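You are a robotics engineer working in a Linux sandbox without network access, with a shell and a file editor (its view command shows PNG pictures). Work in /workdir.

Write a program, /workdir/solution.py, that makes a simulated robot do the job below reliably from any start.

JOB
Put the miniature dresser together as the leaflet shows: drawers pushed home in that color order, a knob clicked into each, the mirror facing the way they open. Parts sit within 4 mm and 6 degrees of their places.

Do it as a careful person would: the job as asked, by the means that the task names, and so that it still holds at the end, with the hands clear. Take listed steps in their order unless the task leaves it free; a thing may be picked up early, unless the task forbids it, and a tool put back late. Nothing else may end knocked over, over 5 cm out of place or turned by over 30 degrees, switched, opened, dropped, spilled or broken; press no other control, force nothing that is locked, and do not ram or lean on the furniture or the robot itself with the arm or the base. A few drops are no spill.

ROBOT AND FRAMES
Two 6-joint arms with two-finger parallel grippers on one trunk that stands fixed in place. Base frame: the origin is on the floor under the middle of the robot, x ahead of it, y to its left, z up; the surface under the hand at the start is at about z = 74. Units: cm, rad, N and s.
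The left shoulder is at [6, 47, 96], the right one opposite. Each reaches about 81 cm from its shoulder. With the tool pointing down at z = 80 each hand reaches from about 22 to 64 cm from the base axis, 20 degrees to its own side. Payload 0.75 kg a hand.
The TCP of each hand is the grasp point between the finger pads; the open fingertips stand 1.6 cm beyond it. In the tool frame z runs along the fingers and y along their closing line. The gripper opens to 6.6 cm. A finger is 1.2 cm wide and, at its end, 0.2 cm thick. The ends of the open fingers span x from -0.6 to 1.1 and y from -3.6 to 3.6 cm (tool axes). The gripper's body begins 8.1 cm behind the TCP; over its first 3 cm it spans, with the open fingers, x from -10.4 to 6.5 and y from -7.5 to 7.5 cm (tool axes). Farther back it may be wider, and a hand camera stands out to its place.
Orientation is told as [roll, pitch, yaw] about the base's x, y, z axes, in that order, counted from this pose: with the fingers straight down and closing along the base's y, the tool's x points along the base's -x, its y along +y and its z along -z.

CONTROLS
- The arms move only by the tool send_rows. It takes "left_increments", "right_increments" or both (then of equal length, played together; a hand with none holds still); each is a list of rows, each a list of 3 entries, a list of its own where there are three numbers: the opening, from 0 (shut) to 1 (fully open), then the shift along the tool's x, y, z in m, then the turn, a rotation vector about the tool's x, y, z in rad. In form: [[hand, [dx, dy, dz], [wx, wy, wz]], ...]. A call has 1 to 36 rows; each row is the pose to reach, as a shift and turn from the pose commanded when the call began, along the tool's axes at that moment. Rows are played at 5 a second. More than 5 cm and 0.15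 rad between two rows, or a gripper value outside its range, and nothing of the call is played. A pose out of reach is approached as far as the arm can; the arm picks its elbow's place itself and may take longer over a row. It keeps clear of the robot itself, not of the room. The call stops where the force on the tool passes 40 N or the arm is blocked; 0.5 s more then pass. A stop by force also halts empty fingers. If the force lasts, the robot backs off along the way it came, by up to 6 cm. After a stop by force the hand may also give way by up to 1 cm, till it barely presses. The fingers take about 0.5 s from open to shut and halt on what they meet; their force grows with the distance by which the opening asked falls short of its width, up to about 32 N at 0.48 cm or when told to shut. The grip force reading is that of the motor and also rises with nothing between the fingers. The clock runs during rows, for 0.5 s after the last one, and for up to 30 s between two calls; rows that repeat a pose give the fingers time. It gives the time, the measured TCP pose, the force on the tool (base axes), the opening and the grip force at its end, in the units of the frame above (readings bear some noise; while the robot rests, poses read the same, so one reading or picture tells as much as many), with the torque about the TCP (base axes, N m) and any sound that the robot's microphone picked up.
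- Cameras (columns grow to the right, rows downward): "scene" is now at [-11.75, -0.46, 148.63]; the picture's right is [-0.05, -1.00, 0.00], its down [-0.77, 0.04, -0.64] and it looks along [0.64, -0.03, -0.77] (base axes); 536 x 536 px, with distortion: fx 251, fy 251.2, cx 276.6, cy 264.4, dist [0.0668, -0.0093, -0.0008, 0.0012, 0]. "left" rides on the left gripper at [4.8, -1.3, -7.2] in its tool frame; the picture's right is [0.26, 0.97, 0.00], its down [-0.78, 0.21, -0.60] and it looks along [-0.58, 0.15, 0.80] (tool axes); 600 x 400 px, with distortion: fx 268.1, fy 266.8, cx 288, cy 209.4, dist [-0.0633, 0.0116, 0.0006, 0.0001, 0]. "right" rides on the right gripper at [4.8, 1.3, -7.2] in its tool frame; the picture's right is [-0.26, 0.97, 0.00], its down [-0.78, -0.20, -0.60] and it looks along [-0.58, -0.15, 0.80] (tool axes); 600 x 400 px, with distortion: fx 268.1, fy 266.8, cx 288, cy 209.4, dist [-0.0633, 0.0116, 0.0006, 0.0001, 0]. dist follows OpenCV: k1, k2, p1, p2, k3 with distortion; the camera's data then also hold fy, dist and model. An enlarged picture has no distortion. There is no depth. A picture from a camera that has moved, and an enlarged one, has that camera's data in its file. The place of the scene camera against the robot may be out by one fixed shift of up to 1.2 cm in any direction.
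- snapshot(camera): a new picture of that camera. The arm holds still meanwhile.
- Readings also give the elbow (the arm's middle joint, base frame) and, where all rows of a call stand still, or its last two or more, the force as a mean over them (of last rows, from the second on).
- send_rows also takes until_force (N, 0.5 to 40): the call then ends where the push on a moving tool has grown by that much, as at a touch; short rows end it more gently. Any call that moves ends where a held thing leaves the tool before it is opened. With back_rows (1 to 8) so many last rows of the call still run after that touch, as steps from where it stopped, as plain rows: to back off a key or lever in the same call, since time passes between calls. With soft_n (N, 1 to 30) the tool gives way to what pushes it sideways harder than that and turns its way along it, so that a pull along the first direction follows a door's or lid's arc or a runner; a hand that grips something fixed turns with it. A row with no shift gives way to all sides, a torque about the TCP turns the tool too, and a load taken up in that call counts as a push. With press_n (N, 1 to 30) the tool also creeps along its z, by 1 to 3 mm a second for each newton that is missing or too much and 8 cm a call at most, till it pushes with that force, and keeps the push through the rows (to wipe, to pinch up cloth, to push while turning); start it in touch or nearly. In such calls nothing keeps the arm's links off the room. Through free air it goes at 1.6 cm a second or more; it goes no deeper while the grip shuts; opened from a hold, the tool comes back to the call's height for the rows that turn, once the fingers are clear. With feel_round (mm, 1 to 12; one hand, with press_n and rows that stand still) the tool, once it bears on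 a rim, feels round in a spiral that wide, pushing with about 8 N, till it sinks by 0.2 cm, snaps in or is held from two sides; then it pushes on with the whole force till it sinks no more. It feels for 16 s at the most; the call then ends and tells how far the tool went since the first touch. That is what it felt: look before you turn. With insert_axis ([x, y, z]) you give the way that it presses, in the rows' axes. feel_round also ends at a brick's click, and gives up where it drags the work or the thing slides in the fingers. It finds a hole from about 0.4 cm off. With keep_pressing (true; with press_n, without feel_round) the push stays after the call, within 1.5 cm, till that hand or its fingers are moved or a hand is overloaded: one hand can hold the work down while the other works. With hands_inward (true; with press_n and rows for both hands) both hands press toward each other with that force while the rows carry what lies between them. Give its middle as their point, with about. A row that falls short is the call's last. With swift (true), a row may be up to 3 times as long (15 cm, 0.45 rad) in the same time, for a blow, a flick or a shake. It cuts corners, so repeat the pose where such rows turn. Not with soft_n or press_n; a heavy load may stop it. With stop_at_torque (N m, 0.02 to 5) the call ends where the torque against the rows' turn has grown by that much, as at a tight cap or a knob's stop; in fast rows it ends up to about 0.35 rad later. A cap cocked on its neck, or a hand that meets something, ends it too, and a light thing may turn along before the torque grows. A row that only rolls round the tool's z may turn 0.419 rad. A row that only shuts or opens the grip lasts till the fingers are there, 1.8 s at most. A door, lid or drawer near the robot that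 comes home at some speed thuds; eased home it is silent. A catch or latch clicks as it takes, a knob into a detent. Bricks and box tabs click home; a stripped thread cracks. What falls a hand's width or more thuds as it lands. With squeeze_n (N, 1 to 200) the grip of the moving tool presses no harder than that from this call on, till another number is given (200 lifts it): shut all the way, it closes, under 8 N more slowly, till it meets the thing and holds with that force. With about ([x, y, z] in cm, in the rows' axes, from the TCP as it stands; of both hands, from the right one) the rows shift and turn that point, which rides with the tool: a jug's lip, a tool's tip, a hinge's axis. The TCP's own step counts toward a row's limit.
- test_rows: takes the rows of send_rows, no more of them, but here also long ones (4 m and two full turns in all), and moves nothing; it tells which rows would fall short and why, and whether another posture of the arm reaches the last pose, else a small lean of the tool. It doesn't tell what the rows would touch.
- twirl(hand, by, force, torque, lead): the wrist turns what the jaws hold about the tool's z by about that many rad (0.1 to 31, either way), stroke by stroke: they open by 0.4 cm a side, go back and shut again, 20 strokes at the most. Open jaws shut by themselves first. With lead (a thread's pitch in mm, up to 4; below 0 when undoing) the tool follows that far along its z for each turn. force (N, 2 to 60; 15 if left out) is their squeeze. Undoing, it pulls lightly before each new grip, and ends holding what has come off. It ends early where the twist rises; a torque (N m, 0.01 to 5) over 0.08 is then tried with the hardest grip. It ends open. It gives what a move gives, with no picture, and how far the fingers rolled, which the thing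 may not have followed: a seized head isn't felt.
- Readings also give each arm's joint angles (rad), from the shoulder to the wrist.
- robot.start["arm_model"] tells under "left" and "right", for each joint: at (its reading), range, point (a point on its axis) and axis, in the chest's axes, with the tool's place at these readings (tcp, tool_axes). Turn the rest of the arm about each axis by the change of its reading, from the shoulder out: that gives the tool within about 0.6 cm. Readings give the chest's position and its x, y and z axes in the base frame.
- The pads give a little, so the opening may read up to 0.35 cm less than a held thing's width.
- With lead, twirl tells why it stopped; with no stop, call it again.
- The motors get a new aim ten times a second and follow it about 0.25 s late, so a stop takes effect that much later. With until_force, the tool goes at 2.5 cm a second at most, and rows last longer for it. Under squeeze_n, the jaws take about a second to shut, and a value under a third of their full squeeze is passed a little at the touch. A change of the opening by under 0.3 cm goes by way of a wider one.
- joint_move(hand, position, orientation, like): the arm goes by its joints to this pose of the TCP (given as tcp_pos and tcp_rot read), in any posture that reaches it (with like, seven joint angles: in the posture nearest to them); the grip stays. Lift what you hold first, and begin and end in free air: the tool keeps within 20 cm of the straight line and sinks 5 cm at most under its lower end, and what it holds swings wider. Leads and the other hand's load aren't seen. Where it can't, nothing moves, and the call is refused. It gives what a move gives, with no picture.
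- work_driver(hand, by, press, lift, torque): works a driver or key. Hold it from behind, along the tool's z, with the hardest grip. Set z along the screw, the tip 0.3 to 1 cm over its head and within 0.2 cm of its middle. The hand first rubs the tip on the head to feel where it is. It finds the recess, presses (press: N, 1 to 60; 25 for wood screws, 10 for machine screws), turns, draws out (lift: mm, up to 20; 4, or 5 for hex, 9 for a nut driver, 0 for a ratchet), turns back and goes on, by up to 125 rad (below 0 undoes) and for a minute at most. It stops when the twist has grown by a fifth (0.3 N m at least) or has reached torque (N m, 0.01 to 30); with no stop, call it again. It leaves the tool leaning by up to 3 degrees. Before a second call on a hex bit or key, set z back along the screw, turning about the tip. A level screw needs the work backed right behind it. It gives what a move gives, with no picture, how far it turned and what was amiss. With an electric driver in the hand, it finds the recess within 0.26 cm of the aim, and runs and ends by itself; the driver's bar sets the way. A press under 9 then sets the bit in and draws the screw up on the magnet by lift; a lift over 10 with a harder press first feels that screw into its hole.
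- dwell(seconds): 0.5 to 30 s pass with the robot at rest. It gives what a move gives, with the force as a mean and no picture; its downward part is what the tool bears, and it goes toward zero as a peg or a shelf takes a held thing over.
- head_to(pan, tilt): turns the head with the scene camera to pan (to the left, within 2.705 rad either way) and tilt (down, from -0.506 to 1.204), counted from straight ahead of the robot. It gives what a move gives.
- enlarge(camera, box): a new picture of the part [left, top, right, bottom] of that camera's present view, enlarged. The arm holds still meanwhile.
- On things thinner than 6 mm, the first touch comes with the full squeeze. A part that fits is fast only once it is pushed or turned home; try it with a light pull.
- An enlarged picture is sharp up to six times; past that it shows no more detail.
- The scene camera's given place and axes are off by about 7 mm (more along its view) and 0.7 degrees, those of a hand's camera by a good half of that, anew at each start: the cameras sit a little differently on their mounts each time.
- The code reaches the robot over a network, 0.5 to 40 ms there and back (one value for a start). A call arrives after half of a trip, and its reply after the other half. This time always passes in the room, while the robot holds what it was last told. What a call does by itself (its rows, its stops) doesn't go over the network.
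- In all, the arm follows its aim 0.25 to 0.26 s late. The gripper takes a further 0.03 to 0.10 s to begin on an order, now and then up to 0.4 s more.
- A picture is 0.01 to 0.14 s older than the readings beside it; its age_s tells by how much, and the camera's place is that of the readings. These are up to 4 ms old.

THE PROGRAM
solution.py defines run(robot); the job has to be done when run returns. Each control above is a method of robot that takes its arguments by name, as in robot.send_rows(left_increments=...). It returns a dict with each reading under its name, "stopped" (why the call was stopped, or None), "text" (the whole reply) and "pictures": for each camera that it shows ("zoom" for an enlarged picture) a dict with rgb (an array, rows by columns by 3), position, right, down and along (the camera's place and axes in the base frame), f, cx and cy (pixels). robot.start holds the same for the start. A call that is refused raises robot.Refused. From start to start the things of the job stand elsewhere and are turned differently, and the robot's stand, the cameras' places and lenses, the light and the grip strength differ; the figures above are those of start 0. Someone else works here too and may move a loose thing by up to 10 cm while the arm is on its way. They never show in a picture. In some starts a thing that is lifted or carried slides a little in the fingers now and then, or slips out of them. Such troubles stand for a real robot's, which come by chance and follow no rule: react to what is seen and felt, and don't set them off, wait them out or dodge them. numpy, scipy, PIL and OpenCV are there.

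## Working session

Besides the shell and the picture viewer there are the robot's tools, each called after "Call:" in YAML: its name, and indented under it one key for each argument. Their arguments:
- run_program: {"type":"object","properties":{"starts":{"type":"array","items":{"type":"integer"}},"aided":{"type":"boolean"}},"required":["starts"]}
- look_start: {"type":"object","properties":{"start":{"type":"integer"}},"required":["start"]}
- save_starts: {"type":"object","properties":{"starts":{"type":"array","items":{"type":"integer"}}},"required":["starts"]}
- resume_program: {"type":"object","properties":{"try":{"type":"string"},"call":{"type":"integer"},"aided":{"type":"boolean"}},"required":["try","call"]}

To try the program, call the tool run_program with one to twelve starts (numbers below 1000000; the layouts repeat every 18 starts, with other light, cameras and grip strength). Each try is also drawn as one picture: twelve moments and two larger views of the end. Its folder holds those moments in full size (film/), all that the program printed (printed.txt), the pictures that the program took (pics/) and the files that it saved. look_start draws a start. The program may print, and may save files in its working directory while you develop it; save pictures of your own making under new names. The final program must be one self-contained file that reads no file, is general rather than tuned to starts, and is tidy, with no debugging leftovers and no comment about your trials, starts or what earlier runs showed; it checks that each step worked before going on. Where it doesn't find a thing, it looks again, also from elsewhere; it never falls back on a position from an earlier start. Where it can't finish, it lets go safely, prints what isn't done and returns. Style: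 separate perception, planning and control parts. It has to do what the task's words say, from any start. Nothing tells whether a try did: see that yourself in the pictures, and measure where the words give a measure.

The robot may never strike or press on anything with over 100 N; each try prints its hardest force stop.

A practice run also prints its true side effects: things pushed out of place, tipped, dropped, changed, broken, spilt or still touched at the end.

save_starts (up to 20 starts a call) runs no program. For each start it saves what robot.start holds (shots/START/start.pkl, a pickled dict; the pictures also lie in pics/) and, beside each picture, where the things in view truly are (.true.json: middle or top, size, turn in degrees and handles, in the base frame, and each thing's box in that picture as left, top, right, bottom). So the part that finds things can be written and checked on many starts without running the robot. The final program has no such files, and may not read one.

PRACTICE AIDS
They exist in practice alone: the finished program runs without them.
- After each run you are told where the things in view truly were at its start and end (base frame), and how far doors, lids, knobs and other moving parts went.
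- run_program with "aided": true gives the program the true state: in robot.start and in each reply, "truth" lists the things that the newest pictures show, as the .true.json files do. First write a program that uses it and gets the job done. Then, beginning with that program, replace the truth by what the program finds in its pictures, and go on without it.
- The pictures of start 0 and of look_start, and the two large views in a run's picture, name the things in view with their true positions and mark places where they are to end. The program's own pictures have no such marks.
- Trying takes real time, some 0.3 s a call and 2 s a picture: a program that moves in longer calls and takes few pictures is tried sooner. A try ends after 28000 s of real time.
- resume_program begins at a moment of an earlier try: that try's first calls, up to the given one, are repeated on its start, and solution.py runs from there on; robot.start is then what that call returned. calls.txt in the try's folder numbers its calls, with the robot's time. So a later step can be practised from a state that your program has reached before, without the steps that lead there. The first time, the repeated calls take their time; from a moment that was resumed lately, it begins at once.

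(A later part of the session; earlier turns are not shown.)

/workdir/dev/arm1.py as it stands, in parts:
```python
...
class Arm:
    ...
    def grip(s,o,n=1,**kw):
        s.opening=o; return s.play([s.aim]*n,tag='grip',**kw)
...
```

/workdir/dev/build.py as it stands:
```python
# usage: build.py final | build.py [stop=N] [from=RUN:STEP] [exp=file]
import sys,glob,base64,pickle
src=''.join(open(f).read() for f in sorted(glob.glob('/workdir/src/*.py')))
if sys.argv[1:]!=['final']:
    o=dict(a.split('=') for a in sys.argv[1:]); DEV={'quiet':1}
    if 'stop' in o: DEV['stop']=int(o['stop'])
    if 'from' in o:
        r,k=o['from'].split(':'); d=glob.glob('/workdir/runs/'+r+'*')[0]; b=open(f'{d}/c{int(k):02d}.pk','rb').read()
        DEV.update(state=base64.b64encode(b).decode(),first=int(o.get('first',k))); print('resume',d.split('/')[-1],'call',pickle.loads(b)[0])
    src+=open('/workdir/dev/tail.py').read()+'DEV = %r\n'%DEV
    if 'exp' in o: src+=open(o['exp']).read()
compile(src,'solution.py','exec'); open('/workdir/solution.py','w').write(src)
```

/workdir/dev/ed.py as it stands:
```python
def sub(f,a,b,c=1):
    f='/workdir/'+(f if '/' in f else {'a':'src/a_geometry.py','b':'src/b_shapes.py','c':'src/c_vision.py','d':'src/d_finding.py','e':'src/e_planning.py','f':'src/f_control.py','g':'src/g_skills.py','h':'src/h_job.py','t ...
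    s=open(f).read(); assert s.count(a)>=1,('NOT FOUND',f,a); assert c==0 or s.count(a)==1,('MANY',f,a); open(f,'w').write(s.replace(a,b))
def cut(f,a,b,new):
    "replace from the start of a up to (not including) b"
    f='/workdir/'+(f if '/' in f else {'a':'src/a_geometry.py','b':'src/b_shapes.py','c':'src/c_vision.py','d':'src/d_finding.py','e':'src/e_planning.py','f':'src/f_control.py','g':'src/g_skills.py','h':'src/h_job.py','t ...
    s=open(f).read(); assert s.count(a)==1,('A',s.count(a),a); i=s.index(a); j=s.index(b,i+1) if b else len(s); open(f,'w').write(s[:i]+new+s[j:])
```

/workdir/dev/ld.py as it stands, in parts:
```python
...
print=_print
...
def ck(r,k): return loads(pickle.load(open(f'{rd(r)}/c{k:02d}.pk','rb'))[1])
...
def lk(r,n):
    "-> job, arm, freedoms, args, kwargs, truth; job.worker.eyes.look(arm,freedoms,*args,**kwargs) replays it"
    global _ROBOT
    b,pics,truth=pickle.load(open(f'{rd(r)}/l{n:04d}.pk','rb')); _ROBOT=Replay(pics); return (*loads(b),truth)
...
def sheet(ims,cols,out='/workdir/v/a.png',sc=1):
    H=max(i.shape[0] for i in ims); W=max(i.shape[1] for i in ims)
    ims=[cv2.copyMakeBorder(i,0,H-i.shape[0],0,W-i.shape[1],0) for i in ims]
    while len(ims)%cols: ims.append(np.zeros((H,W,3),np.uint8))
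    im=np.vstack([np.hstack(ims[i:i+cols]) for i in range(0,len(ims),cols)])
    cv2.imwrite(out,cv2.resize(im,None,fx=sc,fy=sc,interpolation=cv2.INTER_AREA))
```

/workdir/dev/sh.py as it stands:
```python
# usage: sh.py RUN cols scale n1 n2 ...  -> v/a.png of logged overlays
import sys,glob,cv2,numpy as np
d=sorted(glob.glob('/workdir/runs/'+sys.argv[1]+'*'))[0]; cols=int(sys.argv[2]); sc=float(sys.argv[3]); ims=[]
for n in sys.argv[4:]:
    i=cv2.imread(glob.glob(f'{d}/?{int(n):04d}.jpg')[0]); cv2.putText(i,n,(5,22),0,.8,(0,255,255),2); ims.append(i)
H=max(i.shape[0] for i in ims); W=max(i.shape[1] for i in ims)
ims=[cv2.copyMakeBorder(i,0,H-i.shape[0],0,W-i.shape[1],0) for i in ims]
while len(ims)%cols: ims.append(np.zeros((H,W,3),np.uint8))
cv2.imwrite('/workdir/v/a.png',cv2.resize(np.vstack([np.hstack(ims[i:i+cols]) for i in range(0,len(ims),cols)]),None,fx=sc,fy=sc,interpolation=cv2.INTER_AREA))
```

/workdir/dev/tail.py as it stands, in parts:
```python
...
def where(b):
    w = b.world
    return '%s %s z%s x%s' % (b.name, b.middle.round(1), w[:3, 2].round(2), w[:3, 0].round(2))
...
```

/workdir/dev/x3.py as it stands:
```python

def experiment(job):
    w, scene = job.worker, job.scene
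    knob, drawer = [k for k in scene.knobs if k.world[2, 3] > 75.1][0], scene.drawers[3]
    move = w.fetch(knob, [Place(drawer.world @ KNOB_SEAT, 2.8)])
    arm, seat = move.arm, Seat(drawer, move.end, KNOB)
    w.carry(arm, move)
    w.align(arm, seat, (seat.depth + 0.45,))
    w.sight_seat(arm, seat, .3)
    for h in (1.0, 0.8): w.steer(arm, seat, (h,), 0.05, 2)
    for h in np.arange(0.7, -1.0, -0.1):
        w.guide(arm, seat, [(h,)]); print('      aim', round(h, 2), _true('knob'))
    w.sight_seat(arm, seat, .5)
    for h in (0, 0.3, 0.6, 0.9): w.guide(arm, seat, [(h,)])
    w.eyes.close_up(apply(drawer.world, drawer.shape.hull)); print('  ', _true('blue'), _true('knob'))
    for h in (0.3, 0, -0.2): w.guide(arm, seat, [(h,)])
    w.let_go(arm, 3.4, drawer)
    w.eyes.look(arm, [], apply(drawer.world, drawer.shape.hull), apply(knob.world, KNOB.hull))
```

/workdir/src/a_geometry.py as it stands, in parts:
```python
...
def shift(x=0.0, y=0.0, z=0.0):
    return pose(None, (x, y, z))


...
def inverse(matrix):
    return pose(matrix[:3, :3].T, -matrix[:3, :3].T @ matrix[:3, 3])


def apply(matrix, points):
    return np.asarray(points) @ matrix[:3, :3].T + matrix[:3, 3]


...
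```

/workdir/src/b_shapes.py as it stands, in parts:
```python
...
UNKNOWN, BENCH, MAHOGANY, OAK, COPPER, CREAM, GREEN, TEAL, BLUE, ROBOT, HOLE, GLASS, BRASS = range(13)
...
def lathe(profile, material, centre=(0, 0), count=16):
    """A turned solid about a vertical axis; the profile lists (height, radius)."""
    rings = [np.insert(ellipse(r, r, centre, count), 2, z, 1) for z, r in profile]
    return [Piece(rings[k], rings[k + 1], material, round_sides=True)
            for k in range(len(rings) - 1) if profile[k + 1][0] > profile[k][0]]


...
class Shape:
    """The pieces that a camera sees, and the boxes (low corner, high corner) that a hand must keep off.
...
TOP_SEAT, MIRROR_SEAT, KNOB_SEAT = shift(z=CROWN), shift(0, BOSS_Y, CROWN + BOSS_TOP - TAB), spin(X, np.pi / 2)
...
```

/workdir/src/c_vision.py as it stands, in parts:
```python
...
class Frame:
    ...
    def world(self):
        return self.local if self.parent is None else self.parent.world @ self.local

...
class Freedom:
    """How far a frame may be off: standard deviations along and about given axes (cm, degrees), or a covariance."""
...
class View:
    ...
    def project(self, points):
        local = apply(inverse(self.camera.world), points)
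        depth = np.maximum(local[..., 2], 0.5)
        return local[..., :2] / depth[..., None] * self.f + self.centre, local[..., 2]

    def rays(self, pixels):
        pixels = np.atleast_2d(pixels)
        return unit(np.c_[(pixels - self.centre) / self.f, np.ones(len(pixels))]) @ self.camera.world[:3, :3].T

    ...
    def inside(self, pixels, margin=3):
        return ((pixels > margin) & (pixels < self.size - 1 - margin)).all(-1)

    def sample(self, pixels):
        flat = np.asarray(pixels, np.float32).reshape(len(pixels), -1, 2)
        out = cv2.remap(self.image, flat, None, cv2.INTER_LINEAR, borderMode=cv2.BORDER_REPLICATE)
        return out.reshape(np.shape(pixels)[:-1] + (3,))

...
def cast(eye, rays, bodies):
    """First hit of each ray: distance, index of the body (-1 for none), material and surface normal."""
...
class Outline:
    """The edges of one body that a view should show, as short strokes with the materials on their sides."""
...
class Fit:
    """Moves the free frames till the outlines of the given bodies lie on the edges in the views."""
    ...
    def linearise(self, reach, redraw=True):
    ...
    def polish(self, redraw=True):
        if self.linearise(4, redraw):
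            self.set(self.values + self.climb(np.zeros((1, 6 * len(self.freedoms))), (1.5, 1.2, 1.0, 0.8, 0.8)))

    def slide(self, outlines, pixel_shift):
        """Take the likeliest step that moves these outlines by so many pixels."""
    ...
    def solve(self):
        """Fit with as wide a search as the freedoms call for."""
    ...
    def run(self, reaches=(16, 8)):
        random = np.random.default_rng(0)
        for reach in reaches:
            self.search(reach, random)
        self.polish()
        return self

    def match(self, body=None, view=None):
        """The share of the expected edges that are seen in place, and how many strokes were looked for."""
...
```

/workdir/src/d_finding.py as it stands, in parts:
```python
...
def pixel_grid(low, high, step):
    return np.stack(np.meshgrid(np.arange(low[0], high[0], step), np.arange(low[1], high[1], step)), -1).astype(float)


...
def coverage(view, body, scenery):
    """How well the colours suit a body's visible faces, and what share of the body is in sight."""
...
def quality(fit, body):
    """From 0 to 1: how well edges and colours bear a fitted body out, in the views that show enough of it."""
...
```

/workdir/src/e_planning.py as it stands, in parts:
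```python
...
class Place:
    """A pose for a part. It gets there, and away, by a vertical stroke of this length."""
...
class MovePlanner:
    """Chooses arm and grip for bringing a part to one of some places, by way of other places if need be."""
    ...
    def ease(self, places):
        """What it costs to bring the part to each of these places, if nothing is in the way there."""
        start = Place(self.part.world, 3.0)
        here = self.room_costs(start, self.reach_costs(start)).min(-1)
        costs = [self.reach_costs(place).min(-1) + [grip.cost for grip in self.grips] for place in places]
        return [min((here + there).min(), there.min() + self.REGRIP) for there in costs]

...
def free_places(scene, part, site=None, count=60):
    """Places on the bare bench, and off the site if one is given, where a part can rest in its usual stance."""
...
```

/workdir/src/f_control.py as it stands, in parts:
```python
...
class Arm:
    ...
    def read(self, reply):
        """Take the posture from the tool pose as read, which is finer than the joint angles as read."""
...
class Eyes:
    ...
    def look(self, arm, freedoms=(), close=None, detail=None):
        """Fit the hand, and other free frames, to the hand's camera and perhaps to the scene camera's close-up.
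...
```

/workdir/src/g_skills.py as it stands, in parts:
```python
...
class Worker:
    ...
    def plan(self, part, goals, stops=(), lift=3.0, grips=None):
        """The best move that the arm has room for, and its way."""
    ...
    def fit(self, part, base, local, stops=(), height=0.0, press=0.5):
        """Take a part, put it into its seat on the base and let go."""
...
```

```bash
cd /workdir && cut -c1-200 $(ls -d runs/* | tail -1)/trace.txt | head -150
```

```text
Traceback (most recent call last):
  File "solution.py", line 2415, in experiment
    move = w.fetch(knob, [Place(drawer.world @ KNOB_SEAT, 2.8)])
  File "solution.py", line 2105, in fetch
    move = self.plan(part, goals, stops, lift)
  File "solution.py", line 2346, in g
    r = f(self, *a, **k)
  File "solution.py", line 2001, in plan
    raise Setback(f"no way to move the {part.name}")
<run_path>.Setback: no way to move the knob

== end #246 t=0 real=0
```

```bash
cd /workdir && cat > dev/t22.py <<'E'
exec(open('/workdir/dev/ld.py').read())
job=ck('014',8); W=job.worker; S=job.scene
knob=[k for k in S.knobs if k.world[2, 3] > 75.1][0]; d=S.drawers[3]
print([where(k) for k in S.knobs])
fp=free_places(S,d,None,200); print([p.world[:2,3].round(0).tolist() for p in fp][:40])
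for kn in S.knobs:
  P=MovePlanner(S,W.arms,kn); print(len(P.grips), np.round(P.ease([Place(x.world@KNOB_SEAT,3) for x in S.drawers]),1), np.round(P.ease([Place(p.world@KNOB_SEAT,3) for p in fp[:12]]),1))
E
python dev/t22.py
```

```text
['knob [ 28.5 -30.2  75.4] z[-0. -0.  1.] x[1.   0.01 0.  ]', 'knob [ 29.5 -17.3  75.4] z[ 0. -0.  1.] x[ 1.  0. -0.]', 'knob [ 38.2 -31.8  75.7] z[-0. -0.  1.] x[-0.37 -0.93 -0.  ]', 'knob [ 37.1 -41.8  75.4] z[-0.  0.  1.] x[ 1.   -0.01  0.  ]']
[[38.0, 12.0], [38.0, 12.0], [34.0, 12.0], [34.0, 12.0], [32.0, 12.0], [32.0, 12.0], [40.0, 12.0], [40.0, 12.0], [30.0, 10.0], [30.0, 14.0], [30.0, 14.0], [40.0, 14.0], [40.0, 14.0], [36.0, 12.0], [36.0, 12.0], [36.0, 10.0], [30.0, 10.0], [32.0, 14.0], [32.0, 14.0], [40.0, 10.0], [40.0, 10.0], [36.0, 14.0], [36.0, 14.0], [36.0, 10.0], [30.0, 12.0], [30.0, 12.0], [32.0, 10.0], [34.0, 10.0], [34.0, 14.0], [34.0, 14.0], [32.0, 12.0], [32.0, 12.0], [32.0, 10.0], [30.0, 12.0], [30.0, 12.0], [34.0, 10.0], [38.0, 14.0], [38.0, 14.0], [34.0, 12.0], [38.0, 12.0]]
30 [4.2 4.1 4.  1.5] [1.1 1.1 0.9 0.9 0.8 0.8 1.2 1.2 0.6 0.9 0.9 1.6]
30 [4.2 4.1 4.  1.5] [1.1 1.1 1.  1.  0.9 0.9 1.2 1.2 0.7 1.  1.  1.6]
30 [4.2 4.1 4.  2.2] [1.9 1.9 1.6 1.6 1.5 1.5 2.  2.  1.3 1.6 1.6 2.3]
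30 [4.2 4.1 4.  1.4] [1.1 1.1 0.8 0.8 0.7 0.7 1.1 1.1 0.6 0.9 0.9 1.5]
```

```bash
cd /workdir && cat > dev/t22.py <<'E'
exec(open('/workdir/dev/ld.py').read())
job=ck('013',6); W=job.worker; S=job.scene
d=S.drawers[3]
for kn in S.knobs:
    try: m=W.plan(kn,[Place(d.world@KNOB_SEAT,2.8)]); print(m.arm.side,(m.end@m.grip.tool).round(2))
    except Setback as e: print(e)
E
python dev/t22.py; python dev/build.py from=013_start1:6 exp=dev/x3.py
```

```text
right [[-0.24 -0.95  0.2  40.33]
 [-0.73  0.31  0.61 13.6 ]
 [-0.64 -0.   -0.77 85.1 ]
 [ 0.    0.    0.    1.  ]]
right [[-0.24 -0.95  0.2  40.33]
 [-0.73  0.31  0.61 13.6 ]
 [-0.64 -0.   -0.77 85.1 ]
 [ 0.    0.    0.    1.  ]]
right [[-0.24 -0.95  0.2  40.33]
 [-0.73  0.31  0.61 13.6 ]
 [-0.64 -0.   -0.77 85.1 ]
 [ 0.    0.    0.    1.  ]]
right [[-0.24 -0.95  0.2  40.33]
 [-0.73  0.31  0.61 13.6 ]
 [-0.64 -0.   -0.77 85.1 ]
 [ 0.    0.    0.    1.  ]]
resume 013_start1 call 187
```

Call:
resume_program:
  try: "013_start1"
  call: 187
  aided: true

```text
start 1: the program ran to its end; ended at 324 s after 54 calls; force stops 0; side effects: none; picture: runs/017_start1/film.png
truly, at the start (base frame, cm): miniature dresser middle [49.8, -2.2, 85.7], turned -90.0 degrees; shelf board middle [40.0, -18.7, 78.6], turned -90.0 degrees; shelf board middle [46.0, -18.7, 78.6], turned -90.0 degrees; shelf board middle [52.0, -18.7, 78.6], turned -90.0 degrees; dresser top middle [49.4, -32.7, 75.2], turned -2.0 degrees; oval mirror middle [34.0, -18.7, 78.3], turned -90.0 degrees; blue drawer middle [40.3, 14.9, 78.4], turned -176.0 degrees; teal drawer middle [48.6, 23.1, 78.4], turned -8.0 degrees; green drawer middle [33.3, 26.4, 78.4], turned -172.0 degrees; cream drawer middle [53.3, 12.2, 78.4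], turned -102.0 degrees; copper knob middle [27.9, -29.1, 75.4], turned 157.0 degrees; copper knob middle [36.3, -40.7, 75.4], turned -108.0 degrees; copper knob middle [36.4, -0.9, 75.4], turned -36.0 degrees; copper knob middle [29.0, -16.3, 75.4], turned 127.0 degrees; leaflet middle [64.1, 13.8, 99.5], turned -90.0 degrees; door key middle [36.3, 37.5, 77.5], turned -90.0 degrees
truly, at the end (base frame, cm): miniature dresser middle [37.3, -2.3, 78.9], turned -91.0 degrees; shelf board middle [34.5, -2.3, 79.2], turned 89.0 degrees; shelf board middle [39.1, -2.3, 79.1], turned -91.0 degrees; shelf board middle [43.8, -2.4, 79.0], turned -91.0 degrees; dresser top middle [49.4, -32.7, 75.2], turned -2.0 degrees; oval mirror middle [34.0, -18.7, 78.3], turned -90.0 degrees; blue drawer middle [40.5, 15.1, 78.4], turned -176.0 degrees; teal drawer middle [48.6, 23.1, 78.4], turned -8.0 degrees; green drawer middle [33.3, 26.4, 78.4], turned -172.0 degrees; cream drawer middle [53.3, 12.2, 78.4], turned -102.0 degrees; copper knob middle [27.9, -29.1, 75.4], turned 157.0 degrees; copper knob middle [36.3, -40.7, 75.4], turned -108.0 degrees; copper knob middle [40.6, 15.1, 83.6], turned 15.0 degrees; copper knob middle [29.0, -16.3, 75.4], turned 127.0 degrees; leaflet middle [64.1, 13.8, 99.5], turned -90.0 degrees; door key middle [36.3, 37.5, 77.5], turned -90.0 degrees
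== end #241 t=324 real=86
```

```bash
cd /workdir && cut -c1-200 $(ls -d runs/* | tail -1)/trace.txt | head -150
```

```text
   plan knob right last=True from [ 38. -32.  77.] along [-0.25  0.59 -0.77] to [40. 14. 85.] along [ 0.2   0.61 -0.77] cam [-0.24 -0.73 -0.64] 0.3s
   #189 look r 0.86/390 hand 0.06 0.1 | knob q0.72 0.34 0.1  1.8s
   #192 fingers (0,) -> 1.55
   #196 look r 0.77/403 0.79/569 hand 0.12 0.1 | knob q0.29 0.30 1.7 | blue q0.77 0.04 0.2  3.0s
        seen [ 0.34  0.02  2.96  1.5  -1.1   0.44]
   #197 guide [ 0.02  0.08  1.01  0.19 -0.01  0.1 ] [12.4, 18.6, -3.1] w1.55
   #201 steer [ 0.03  0.08  1.33 -0.09  0.1   0.21] [7.2, 9.2, -3.8] w1.55
   #203 look r 0.63/236 0.79/544 hand 0.03 0.1 | knob q0.19 0.03 0.1 | blue q0.77 0.02 0.1  2.2s
        seen [0.06 0.11 1.34 0.13 0.15 0.19]
   #204 steer [ 0.05  0.01  1.33 -0.34 -0.36 -0.6 ] [12.2, 18.0, -4.6] w1.55
   #206 look r 0.64/237 0.79/545 hand 0.04 0.1 | knob q0.19 0.00 0.0 | blue q0.78 0.01 0.1  2.4s
        seen [ 0.01  0.02  1.32 -0.28 -0.29 -0.68]
   #208 steer [-0.03  0.08  0.87 -0.62  0.32 -0.14] [9.1, 12.7, -4.0] w1.55
   #210 steer [-0.   -0.05  0.96 -1.17  0.08 -0.48] [11.3, 17.5, -3.0] w1.55
   #211 guide [ 0.04 -0.07  1.02 -0.37  0.06 -0.18] [-10.8, -16.0, 0.9] w1.55
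      aim 0.7 [([27.9, -29.1, 75.4], 157.0, 0), ([36.3, -40.7, 75.4], -108.0, 0), ([40.3, 14.9, 84.5], 14.0, 2), ([29.0, -16.3, 75.4], 127.0, 0)]
   #212 guide [ 0.03 -0.02  0.98 -0.25  0.   -0.03] [-11.7, -16.3, 1.3] w1.55
      aim 0.6 [([27.9, -29.1, 75.4], 157.0, 0), ([36.3, -40.7, 75.4], -108.0, 0), ([40.3, 14.9, 84.4], 14.0, 2), ([29.0, -16.3, 75.4], 127.0, 0)]
   #213 guide [-0.02 -0.1   0.94 -0.25  0.    0.08] [-12.0, -15.9, 1.3] w1.55
      aim 0.5 [([27.9, -29.1, 75.4], 157.0, 0), ([36.3, -40.7, 75.4], -108.0, 0), ([40.4, 15.0, 84.4], 14.0, 2), ([29.0, -16.3, 75.4], 127.0, 0)]
   #214 guide [-0.11 -0.17  0.78 -0.64  0.25 -0.03] [-0.2, -1.0, 4.2] w1.55
      aim 0.4 [([27.9, -29.1, 75.4], 157.0, 0), ([36.3, -40.7, 75.4], -108.0, 0), ([40.5, 15.0, 84.2], 14.0, 3), ([29.0, -16.3, 75.4], 127.0, 0)]
   #215 guide [-0.1  -0.16  0.78 -0.64  0.2   0.01] [2.1, 1.8, 3.9] w1.55
      aim 0.3 [([27.9, -29.1, 75.4], 157.0, 0), ([36.3, -40.7, 75.4], -108.0, 0), ([40.5, 15.0, 84.2], 14.0, 3), ([29.0, -16.3, 75.4], 127.0, 0)]
   #216 guide [-0.1  -0.16  0.79 -0.64  0.2   0.01] [2.8, 3.0, 5.2] w1.55
      aim 0.2 [([27.9, -29.1, 75.4], 157.0, 0), ([36.3, -40.7, 75.4], -108.0, 0), ([40.5, 15.0, 84.2], 14.0, 3), ([29.0, -16.3, 75.4], 127.0, 0)]
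   #217 guide [-0.1  -0.16  0.79 -0.64  0.2   0.01] [2.8, 3.7, 5.2] w1.55
      aim 0.1 [([27.9, -29.1, 75.4], 157.0, 0), ([36.3, -40.7, 75.4], -108.0, 0), ([40.5, 15.0, 84.3], 14.0, 3), ([29.0, -16.3, 75.4], 127.0, 0)]
   #218 guide [-0.09 -0.18  0.79 -0.75  0.21  0.01] [2.7, 2.6, 4.7] w1.55
      aim 0.0 [([27.9, -29.1, 75.4], 157.0, 0), ([36.3, -40.7, 75.4], -108.0, 0), ([40.5, 15.0, 84.3], 14.0, 3), ([29.0, -16.3, 75.4], 127.0, 0)]
   #219 guide [-0.09 -0.2   0.79 -0.76  0.21 -0.1 ] [0.9, 2.3, 6.2] w1.55
      aim -0.1 [([27.9, -29.1, 75.4], 157.0, 0), ([36.3, -40.7, 75.4], -108.0, 0), ([40.5, 15.0, 84.3], 14.0, 3), ([29.0, -16.3, 75.4], 127.0, 0)]
   #220 guide [-0.09 -0.22  0.79 -0.87  0.22 -0.1 ] [0.3, -0.7, 6.3] w1.55
      aim -0.2 [([27.9, -29.1, 75.4], 157.0, 0), ([36.3, -40.7, 75.4], -108.0, 0), ([40.5, 15.0, 84.3], 14.0, 3), ([29.0, -16.3, 75.4], 127.0, 0)]
   #221 guide [-0.1  -0.23  0.77 -0.99  0.23 -0.2 ] [-5.2, -8.9, 5.8] w1.55
      aim -0.3 [([27.9, -29.1, 75.4], 157.0, 0), ([36.3, -40.7, 75.4], -108.0, 0), ([40.5, 15.1, 84.2], 14.0, 3), ([29.0, -16.3, 75.4], 127.0, 0)]
   #222 guide [-0.03 -0.33  0.8  -1.17  0.16 -0.01] [-9.3, -12.5, 4.2] w1.55
      aim -0.4 [([27.9, -29.1, 75.4], 157.0, 0), ([36.3, -40.7, 75.4], -108.0, 0), ([40.5, 15.2, 84.3], 14.0, 3), ([29.0, -16.3, 75.4], 127.0, 0)]
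   #223 guide [-0.04 -0.35  0.79 -1.27  0.25  0.03] [0.7, -0.6, 7.5] w1.55
      aim -0.5 [([27.9, -29.1, 75.4], 157.0, 0), ([36.3, -40.7, 75.4], -108.0, 0), ([40.5, 15.2, 84.3], 14.0, 3), ([29.0, -16.3, 75.4], 127.0, 0)]
   #224 guide [-0.03 -0.4   0.79 -1.45  0.27 -0.07] [3.9, 5.5, 6.6] w1.55
      aim -0.6 [([27.9, -29.1, 75.4], 157.0, 0), ([36.3, -40.7, 75.4], -108.0, 0), ([40.5, 15.2, 84.3], 14.0, 4), ([29.0, -16.3, 75.4], 127.0, 0)]
   #225 guide [-0.06 -0.4   0.77 -1.45  0.27 -0.07] [0.0, 0.5, 7.7] w1.55
      aim -0.7 [([27.9, -29.1, 75.4], 157.0, 0), ([36.3, -40.7, 75.4], -108.0, 0), ([40.5, 15.2, 84.3], 14.0, 4), ([29.0, -16.3, 75.4], 127.0, 0)]
   #226 guide [-0.08 -0.39  0.77 -1.45  0.27 -0.07] [0.1, 2.4, 8.6] w1.55
      aim -0.8 [([27.9, -29.1, 75.4], 157.0, 0), ([36.3, -40.7, 75.4], -108.0, 0), ([40.6, 15.2, 84.3], 14.0, 4), ([29.0, -16.3, 75.4], 127.0, 0)]
   #227 guide [-0.09 -0.4   0.76 -1.55  0.36 -0.03] [0.3, 1.4, 8.9] w1.55
      aim -0.9 [([27.9, -29.1, 75.4], 157.0, 0), ([36.3, -40.7, 75.4], -108.0, 0), ([40.6, 15.2, 84.2], 14.0, 4), ([29.0, -16.3, 75.4], 127.0, 0)]
   #229 look r 0.63/209 0.79/539 hand 0.04 0.2 | knob q0.20 0.02 0.4 | blue q0.76 0.17 0.3  2.3s
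        seen [-0.12 -0.22  0.8  -1.37  0.63 -0.06]
   #230 guide [-0.14 -0.19  0.84 -0.9   0.13  0.03] [-7.4, -12.1, 2.8] w1.55
   #231 guide [-0.14 -0.08  0.86 -0.39  0.17 -0.07] [-10.2, -17.4, 2.5] w1.55
   #232 guide [-0.13 -0.03  0.87 -0.23  0.07 -0.11] [-9.9, -16.7, 0.2] w1.55
   #233 guide [-0.12  0.02  0.81  0.05  0.05 -0.12] [-4.9, -9.4, -0.6] w1.55
   [([40.4, 15.0, 78.4], -176.0, 0)] [([27.9, -29.1, 75.4], 157.0, 0), ([36.3, -40.7, 75.4], -108.0, 0), ([40.5, 15.0, 84.2], 14.0, 2), ([29.0, -16.3, 75.4], 127.0, 0)]
   #235 guide [ 0.12  0.14  0.27  0.27 -0.1   0.17] [-6.2, -9.2, 1.9] w1.55
   #236 guide [-0.01 -0.02  0.36 -0.22  0.28  0.11] [-7.7, -13.7, 1.4] w1.55
   #237 guide [-0.07 -0.27  0.34 -0.9   0.34  0.13] [3.2, 5.9, 2.1] w1.55
   #238 fingers (3.4,) -> 3.37
   #241 look r 0.66/343 0.73/620 hand 0.16 0.5  2.4s
== end #241 t=324 real=86
```

```bash
cd /workdir && python dev/sh.py 017 1 1.2 206 229 241; ls runs/017_start1/pics | tail -20
```

```text
230_zoom.json
230_zoom.png
236_zoom.json
236_zoom.png
237_zoom.json
237_zoom.png
239_zoom.json
239_zoom.png
240_zoom.json
240_zoom.png
263_zoom.json
263_zoom.png
264_zoom.json
264_zoom.png
270_zoom.json
270_zoom.png
276_zoom.json
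276_zoom.png
277_zoom.json
277_zoom.png
```

View /workdir/v/a.png

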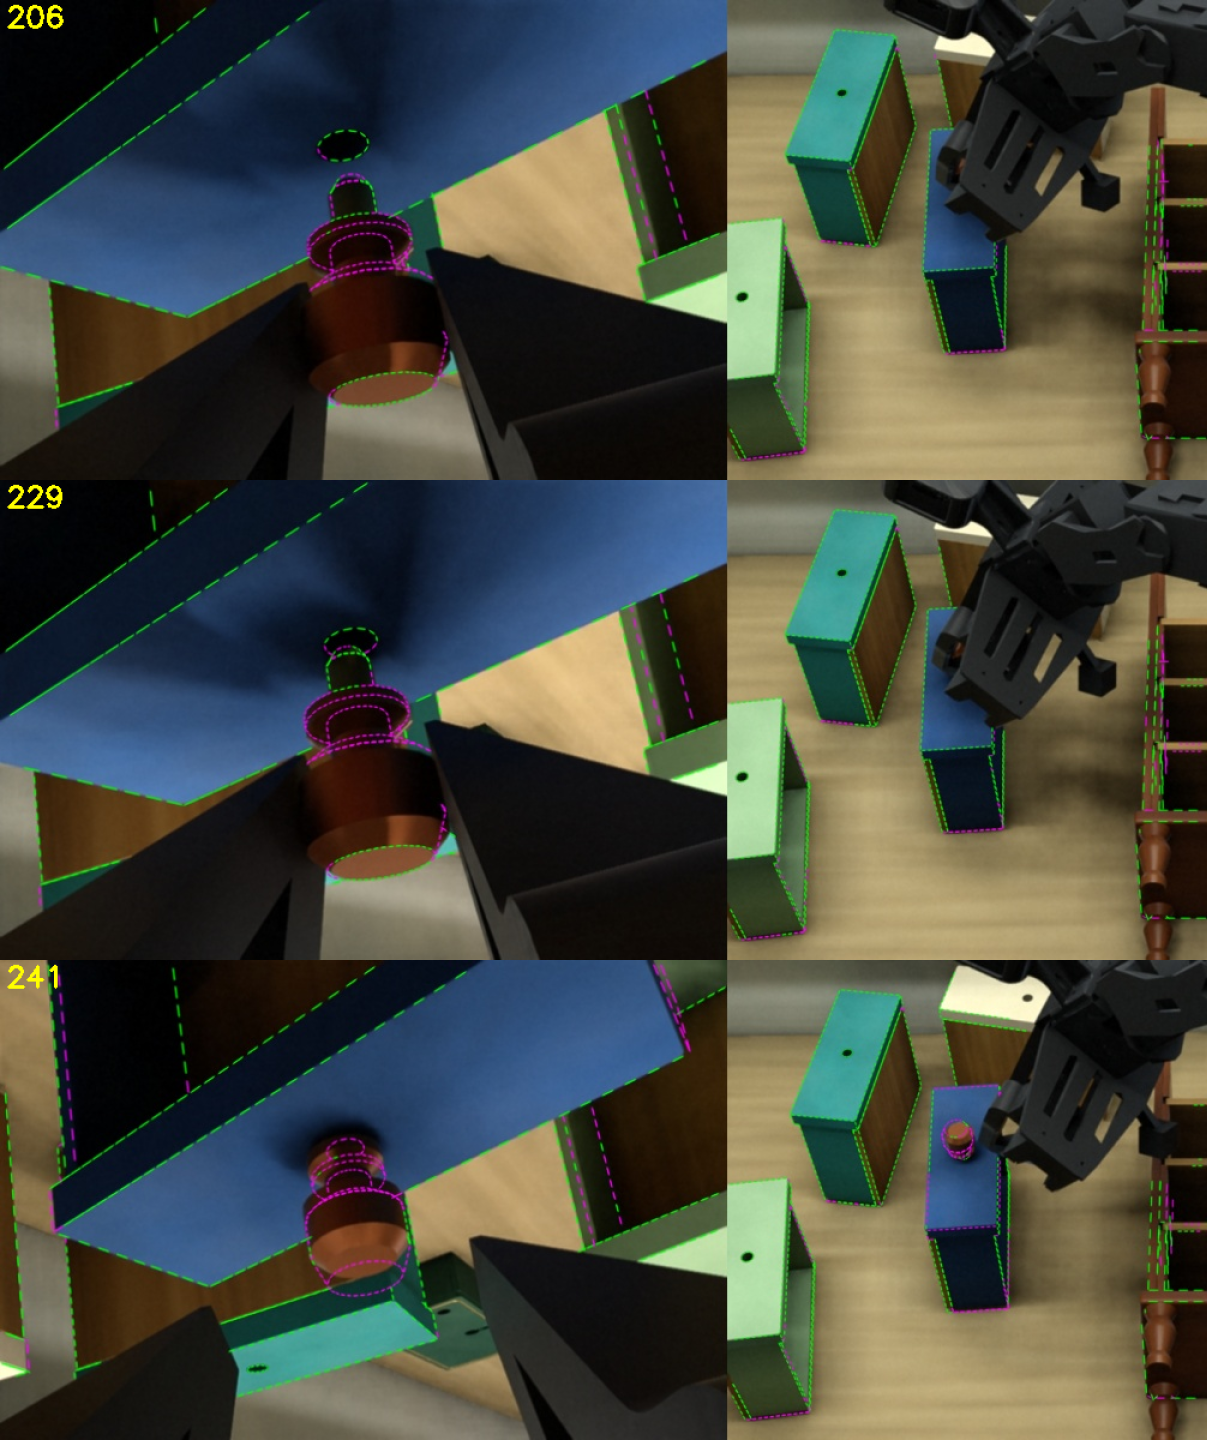

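```bash
cd /workdir && cat > dev/t23.py <<'E'
exec(open('/workdir/dev/ld.py').read())
ims=[]
for n in (196,206):
    job,arm,fr,a,k,truth=lk('017',n); fit=job.worker.eyes.look(arm,fr,*a,**k); v=fit.views[0]; kn=arm.held
    c=v.project(kn.middle)[0]; r=int(1.9*v.f/v.project(kn.middle)[1]); sc=700/(2*r)
    M=np.array([[sc,0,-sc*(c[0]-r)],[0,sc,-sc*(c[1]-r)]])
    im=cv2.warpAffine((255*(v.image/255)**0.5)[...,::-1].astype(np.uint8),M,(700,700),flags=cv2.INTER_CUBIC); raw=im.copy()
    o=Outline(v,kn,[kn],600)
    for p in o.pixels: cv2.circle(im,tuple(int(x) for x in M@np.r_[p,1]),1,(0,255,0),-1)
    ims+=[raw,im]; print(apply(inverse(kn.world),v.camera.world[:3,3]), v.f)
sheet(ims,2)
E
python dev/t23.py
```

```text
[1.53 8.62 4.44] 527.8
[1.53 8.59 4.41] 635.1
```

View /workdir/v/a.png

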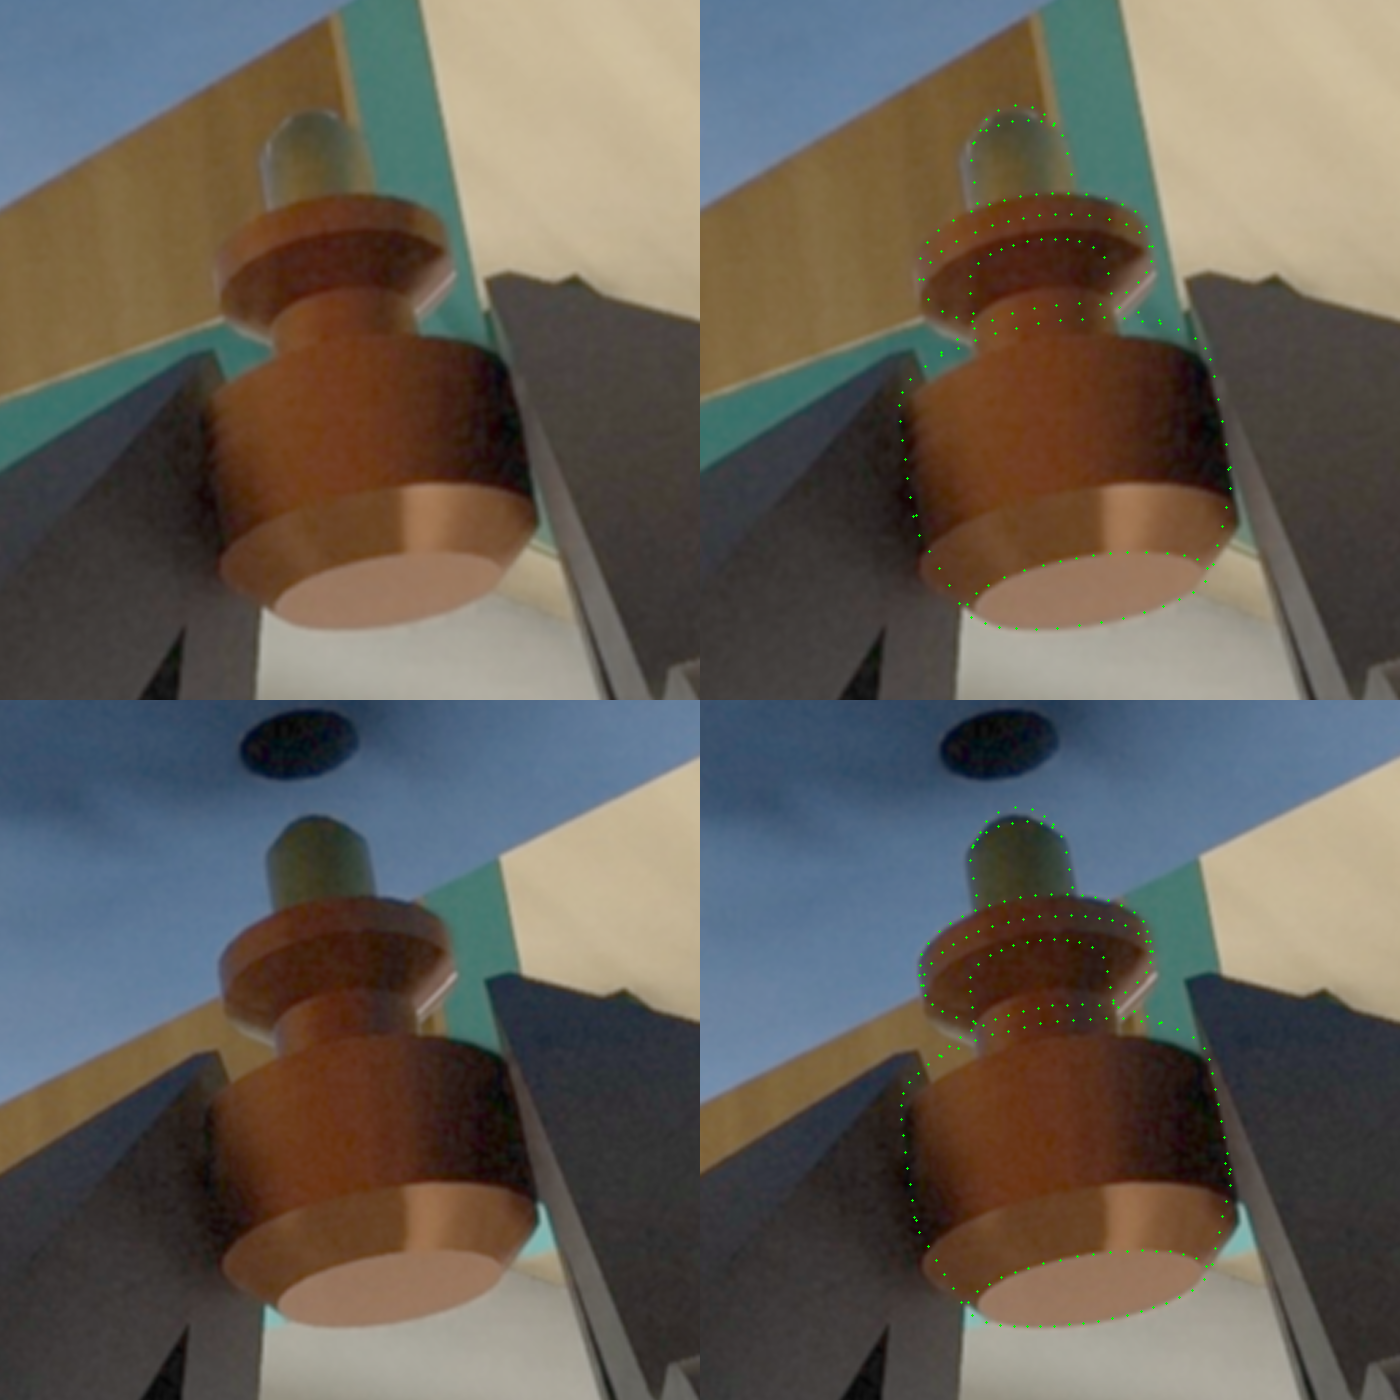

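```bash
cd /workdir && cat > dev/t24.py <<'E'
exec(open('/workdir/dev/ld.py').read())
P=dict(tipr=.16,ch=.15,peg=.78,pegr=.29,fr=.63,fh=.2,n0=.48,nr=.37,n1=.75,h0=.97,h1=1.7,tr=.62,top=1.95)
def mk(P):
    g=lambda k:P[k]
    return Shape("knob", lathe([(-g('peg'), g('tipr')), (g('ch')-g('peg'), g('pegr')), (0, g('pegr'))], BRASS, count=14)
       + lathe([(0,g('fr')),(g('fh'),g('fr')),(g('n0'),g('nr')),(g('n1'),g('nr')),(g('h0'),.853),(g('h1'),.853),(g('top'),g('tr'))], COPPER,count=24), paints=(COPPER,))
D=[]
for r,n in (('017',196),('017',206),('017',229),('017',241),('017',189)):
    job,arm,fr,a,k,truth=lk(r,n); fit=job.worker.eyes.look(arm,fr,*a,**k); v=fit.views[0]; S=job.scene
    kn=arm.held or (fr[0].node if fr else [x for x in S.knobs if x.parent][0])
    if n==241: kn.local=KNOB_SEAT@shift(z=.1)
    kn.shape=mk(P); f=Fit([v],[kn],[Freedom(kn,.15,3)],fit.scenery).run((14,8,5)).polish(); print(n,f.match()); D.append((v,kn,fit.scenery))
keys=list(P)
for it in range(7):
    A=np.eye(len(keys))*(1/.08)**2; b=np.zeros(len(keys)); sh=mk(P); alt=[mk({**P,k:P[k]+.01}) for k in keys]
    for v,kn,sc in D:
        kn.shape=sh; fr=Freedom(kn,.15,3); f=Fit([v],[kn],[fr],sc).polish(); f.linearise(5 if it<4 else 3); o=f.outlines[0]
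        J=[]
        for s2 in alt:
            st,en=s2.edges[:2]; p=st[o.edge]+o.share[:,None]*(en-st)[o.edge]
            J.append(((v.project(apply(kn.world,p))[0]-o.pixels)*o.across).sum(1)/.01)
        J=np.c_[np.array(J).T,f.slopes]; sup=f.strength*np.exp(-.5*(f.found/(3 if it<4 else 1.5))**2); k=sup.argmax(1); r=f.found[np.arange(len(k)),k]; w=sup.max(1)*f.weight
        H=(J.T*w)@J; g=(J.T*w)@r; n=len(keys); Hi=np.linalg.inv(H[n:,n:]+np.eye(6))
        A+=H[:n,:n]-H[:n,n:]@Hi@H[n:,:n]; b+=g[:n]-H[:n,n:]@Hi@g[n:]
    d=np.linalg.solve(A,b)
    for k,x in zip(keys,d): P[k]+=x
print({k:round(float(x),3) for k,x in P.items()}); print(np.sqrt(np.diag(np.linalg.inv(A))).round(3))
ims=[]
for v,kn,sc in D:
    kn.shape=mk(P); f=Fit([v],[kn],[Freedom(kn,.15,3)],sc).polish(); print(np.round(f.match(),2),round(quality(f,kn),2),np.round(coverage(v,kn,sc),2))
    c=v.project(kn.middle)[0]; r=int(1.9*v.f/v.project(kn.middle)[1]); s=440/(2*r)
    M=np.array([[s,0,-s*(c[0]-r)],[0,s,-s*(c[1]-r)]])
    im=cv2.warpAffine((255*(v.image/255)**0.5)[...,::-1].astype(np.uint8),M,(440,440),flags=cv2.INTER_CUBIC)
    for p in Outline(v,kn,[kn],600).pixels: cv2.circle(im,tuple(int(x) for x in M@np.r_[p,1]),1,(0,255,0),-1)
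    ims.append(im)
sheet(ims,3)
E
python dev/t24.py
```

```text
Traceback (most recent call last):
  File "/workdir/dev/t24.py", line 12, in <module>
    kn.shape=mk(P); f=Fit([v],[kn],[Freedom(kn,.15,3)],fit.scenery).run((14,8,5)).polish(); print(n,f.match()); D.append((v,kn,fit.scenery))
                                                                                                    ^^^^^^^
AttributeError: 'NoneType' object has no attribute 'match'
```

View /workdir/v/a.png

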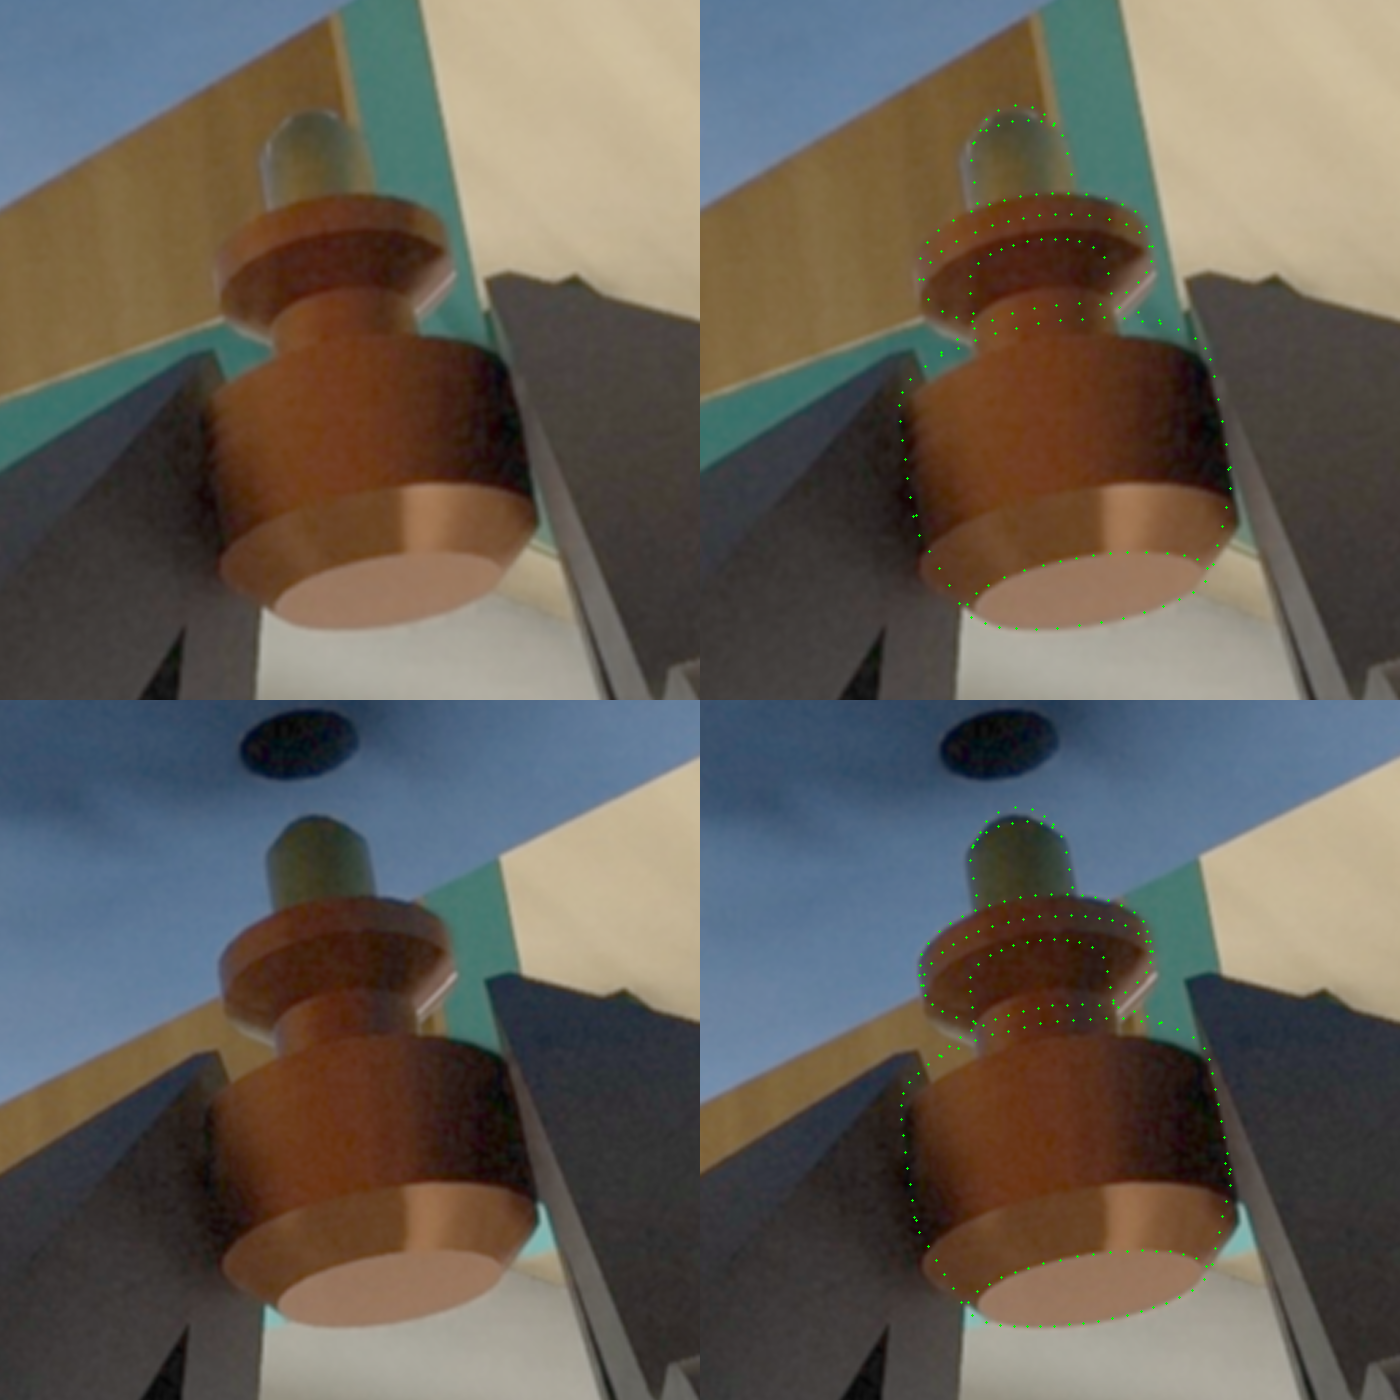

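```bash
cd /workdir && python - <<'E'
exec(open('/workdir/dev/ed.py').read())
sub('c','''(1.5, 1.2, 1.0, 0.8, 0.8)))
''','''(1.5, 1.2, 1.0, 0.8, 0.8)))
        return self
''')
sub('c','''        self.polish()
        return self

    def match''','''        return self.polish()

    def match''')
E
python dev/t24.py
```

```text
196 (np.float64(0.5221152471627564), np.float64(112.20223923224815))
206 (np.float64(0.4641607554229101), np.float64(126.72208181263387))
229 (np.float64(0.4211116398804093), np.float64(120.7459049780407))
241 (np.float64(0.45303671494467707), np.float64(99.17935299093686))
189 (np.float64(0.8210393887236229), np.float64(41.44309875267201))
{'tipr': 0.196, 'ch': 0.102, 'peg': 0.784, 'pegr': 0.297, 'fr': 0.649, 'fh': 0.204, 'n0': 0.497, 'nr': 0.313, 'n1': 0.75, 'h0': 0.91, 'h1': 1.717, 'tr': 0.607, 'top': 1.974}
[0.04 0.03 0.03 0.01 0.01 0.01 0.02 0.02 0.07 0.01 0.01 0.01 0.01]
[  0.66 113.11] 0.42 [0.34 1.  ]
[  0.55 127.91] 0.3 [0.19 1.  ]
[  0.51 120.68] 0.31 [0.28 1.  ]Traceback (most recent call last):
  File "/workdir/dev/t24.py", line 30, in <module>
    kn.shape=mk(P); f=Fit([v],[kn],[Freedom(kn,.15,3)],sc).polish(); print(np.round(f.match(),2),round(quality(f,kn),2),np.round(coverage(v,kn,sc),2))
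                                                                                                 ~~~~~^^^^^^^^^^^^^^^^^
TypeError: type NoneType doesn't define __round__ method
```

```bash
cd /workdir && sed -i 's/n0=.48,nr=.37/n0=.45,nr=.4/; s/round(quality(f,kn),2)/quality(f,kn)/' dev/t24.py && cat >> dev/t24.py <<'E'
for v,kn,sc in D:
    c=v.project(kn.middle)[0]; r=1.9*v.f/v.project(kn.middle)[1]; g=pixel_grid(c-r,c+r,2).reshape(-1,2); g=g[v.inside(g)]
    d,o,m,_=cast(v.camera.world[:3,3],v.rays(g),[kn]+[b for b in sc if b is not kn])
    for mat in (COPPER,BRASS):
        k=(o==0)&(m==mat)
        if k.sum()<20: continue
        L=np.log(v.sample(g[k,None])[:,0]*v.palette.gain+8); lv=L.mean(1); s=''
        for a in np.arange(2.2,5.4,.4):
            j=(lv>=a)&(lv<a+.4)
            if j.sum()>8: s+=' [%.1f n%d %.2f %.2f]'%(np.median(lv[j]),j.sum(),np.median(L[j,0]-L[j,1]),np.median(L[j,1]-L[j,2]))
        print(mat,v.palette.gain,s)
E
python dev/t24.py
```

```text
196 (np.float64(0.5274940397631468), np.float64(115.71358476601308))
206 (np.float64(0.4615376853667616), np.float64(129.15021358771003))
229 (np.float64(0.41334939832253176), np.float64(123.93453127915649))
241 (np.float64(0.45875853193016475), np.float64(99.76670163081336))
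189 (np.float64(0.8253509010565115), np.float64(41.61690609698171))
{'tipr': 0.194, 'ch': 0.103, 'peg': 0.787, 'pegr': 0.297, 'fr': 0.649, 'fh': 0.204, 'n0': 0.408, 'nr': 0.397, 'n1': 0.707, 'h0': 0.91, 'h1': 1.717, 'tr': 0.606, 'top': 1.974}
[0.04 0.03 0.03 0.01 0.01 0.01 0.01 0.01 0.07 0.01 0.01 0.01 0.01]
[  0.66 114.52] 0.4217585626070409 [0.34 1.  ]
[  0.53 128.7 ] 0.29506924033119436 [0.19 1.  ]
[  0.51 120.93] 0.3053177770296144 [0.28 1.  ]
[ 0.86 14.73] None [0. 0.]
[0.73 6.86] None [0. 0.]
4 [1.16 1.21 1.18]  [2.4 n194 0.36 0.07] [2.8 n465 0.76 0.33] [3.2 n1034 0.85 0.68] [3.5 n407 0.64 0.69] [4.0 n111 0.52 0.53] [4.3 n338 0.41 0.41]
12 [1.16 1.21 1.18]  [3.4 n9 0.03 0.49] [3.6 n126 0.12 0.55] [3.9 n49 0.10 0.41]
4 [1.16 1.21 1.18]  [2.4 n480 0.36 0.11] [2.8 n895 0.71 0.31] [3.2 n1400 0.82 0.60] [3.5 n304 0.61 0.63] [4.0 n173 0.54 0.60] [4.3 n420 0.42 0.41] [4.7 n10 0.16 0.18]
12 [1.16 1.21 1.18]  [2.9 n100 -0.04 0.37] [3.2 n120 -0.08 0.33] [3.6 n38 -0.27 -0.09] [3.9 n12 -0.35 -0.27]
4 [1.16 1.21 1.18]  [2.4 n451 0.31 0.11] [2.8 n760 0.64 0.30] [3.2 n1282 0.82 0.54] [3.5 n586 0.63 0.67] [4.0 n158 0.55 0.59] [4.4 n494 0.42 0.42] [4.7 n21 0.16 0.22]
12 [1.16 1.21 1.18]  [2.9 n139 -0.01 0.38] [3.1 n108 0.03 0.49] [3.5 n20 -0.17 -0.06]
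```

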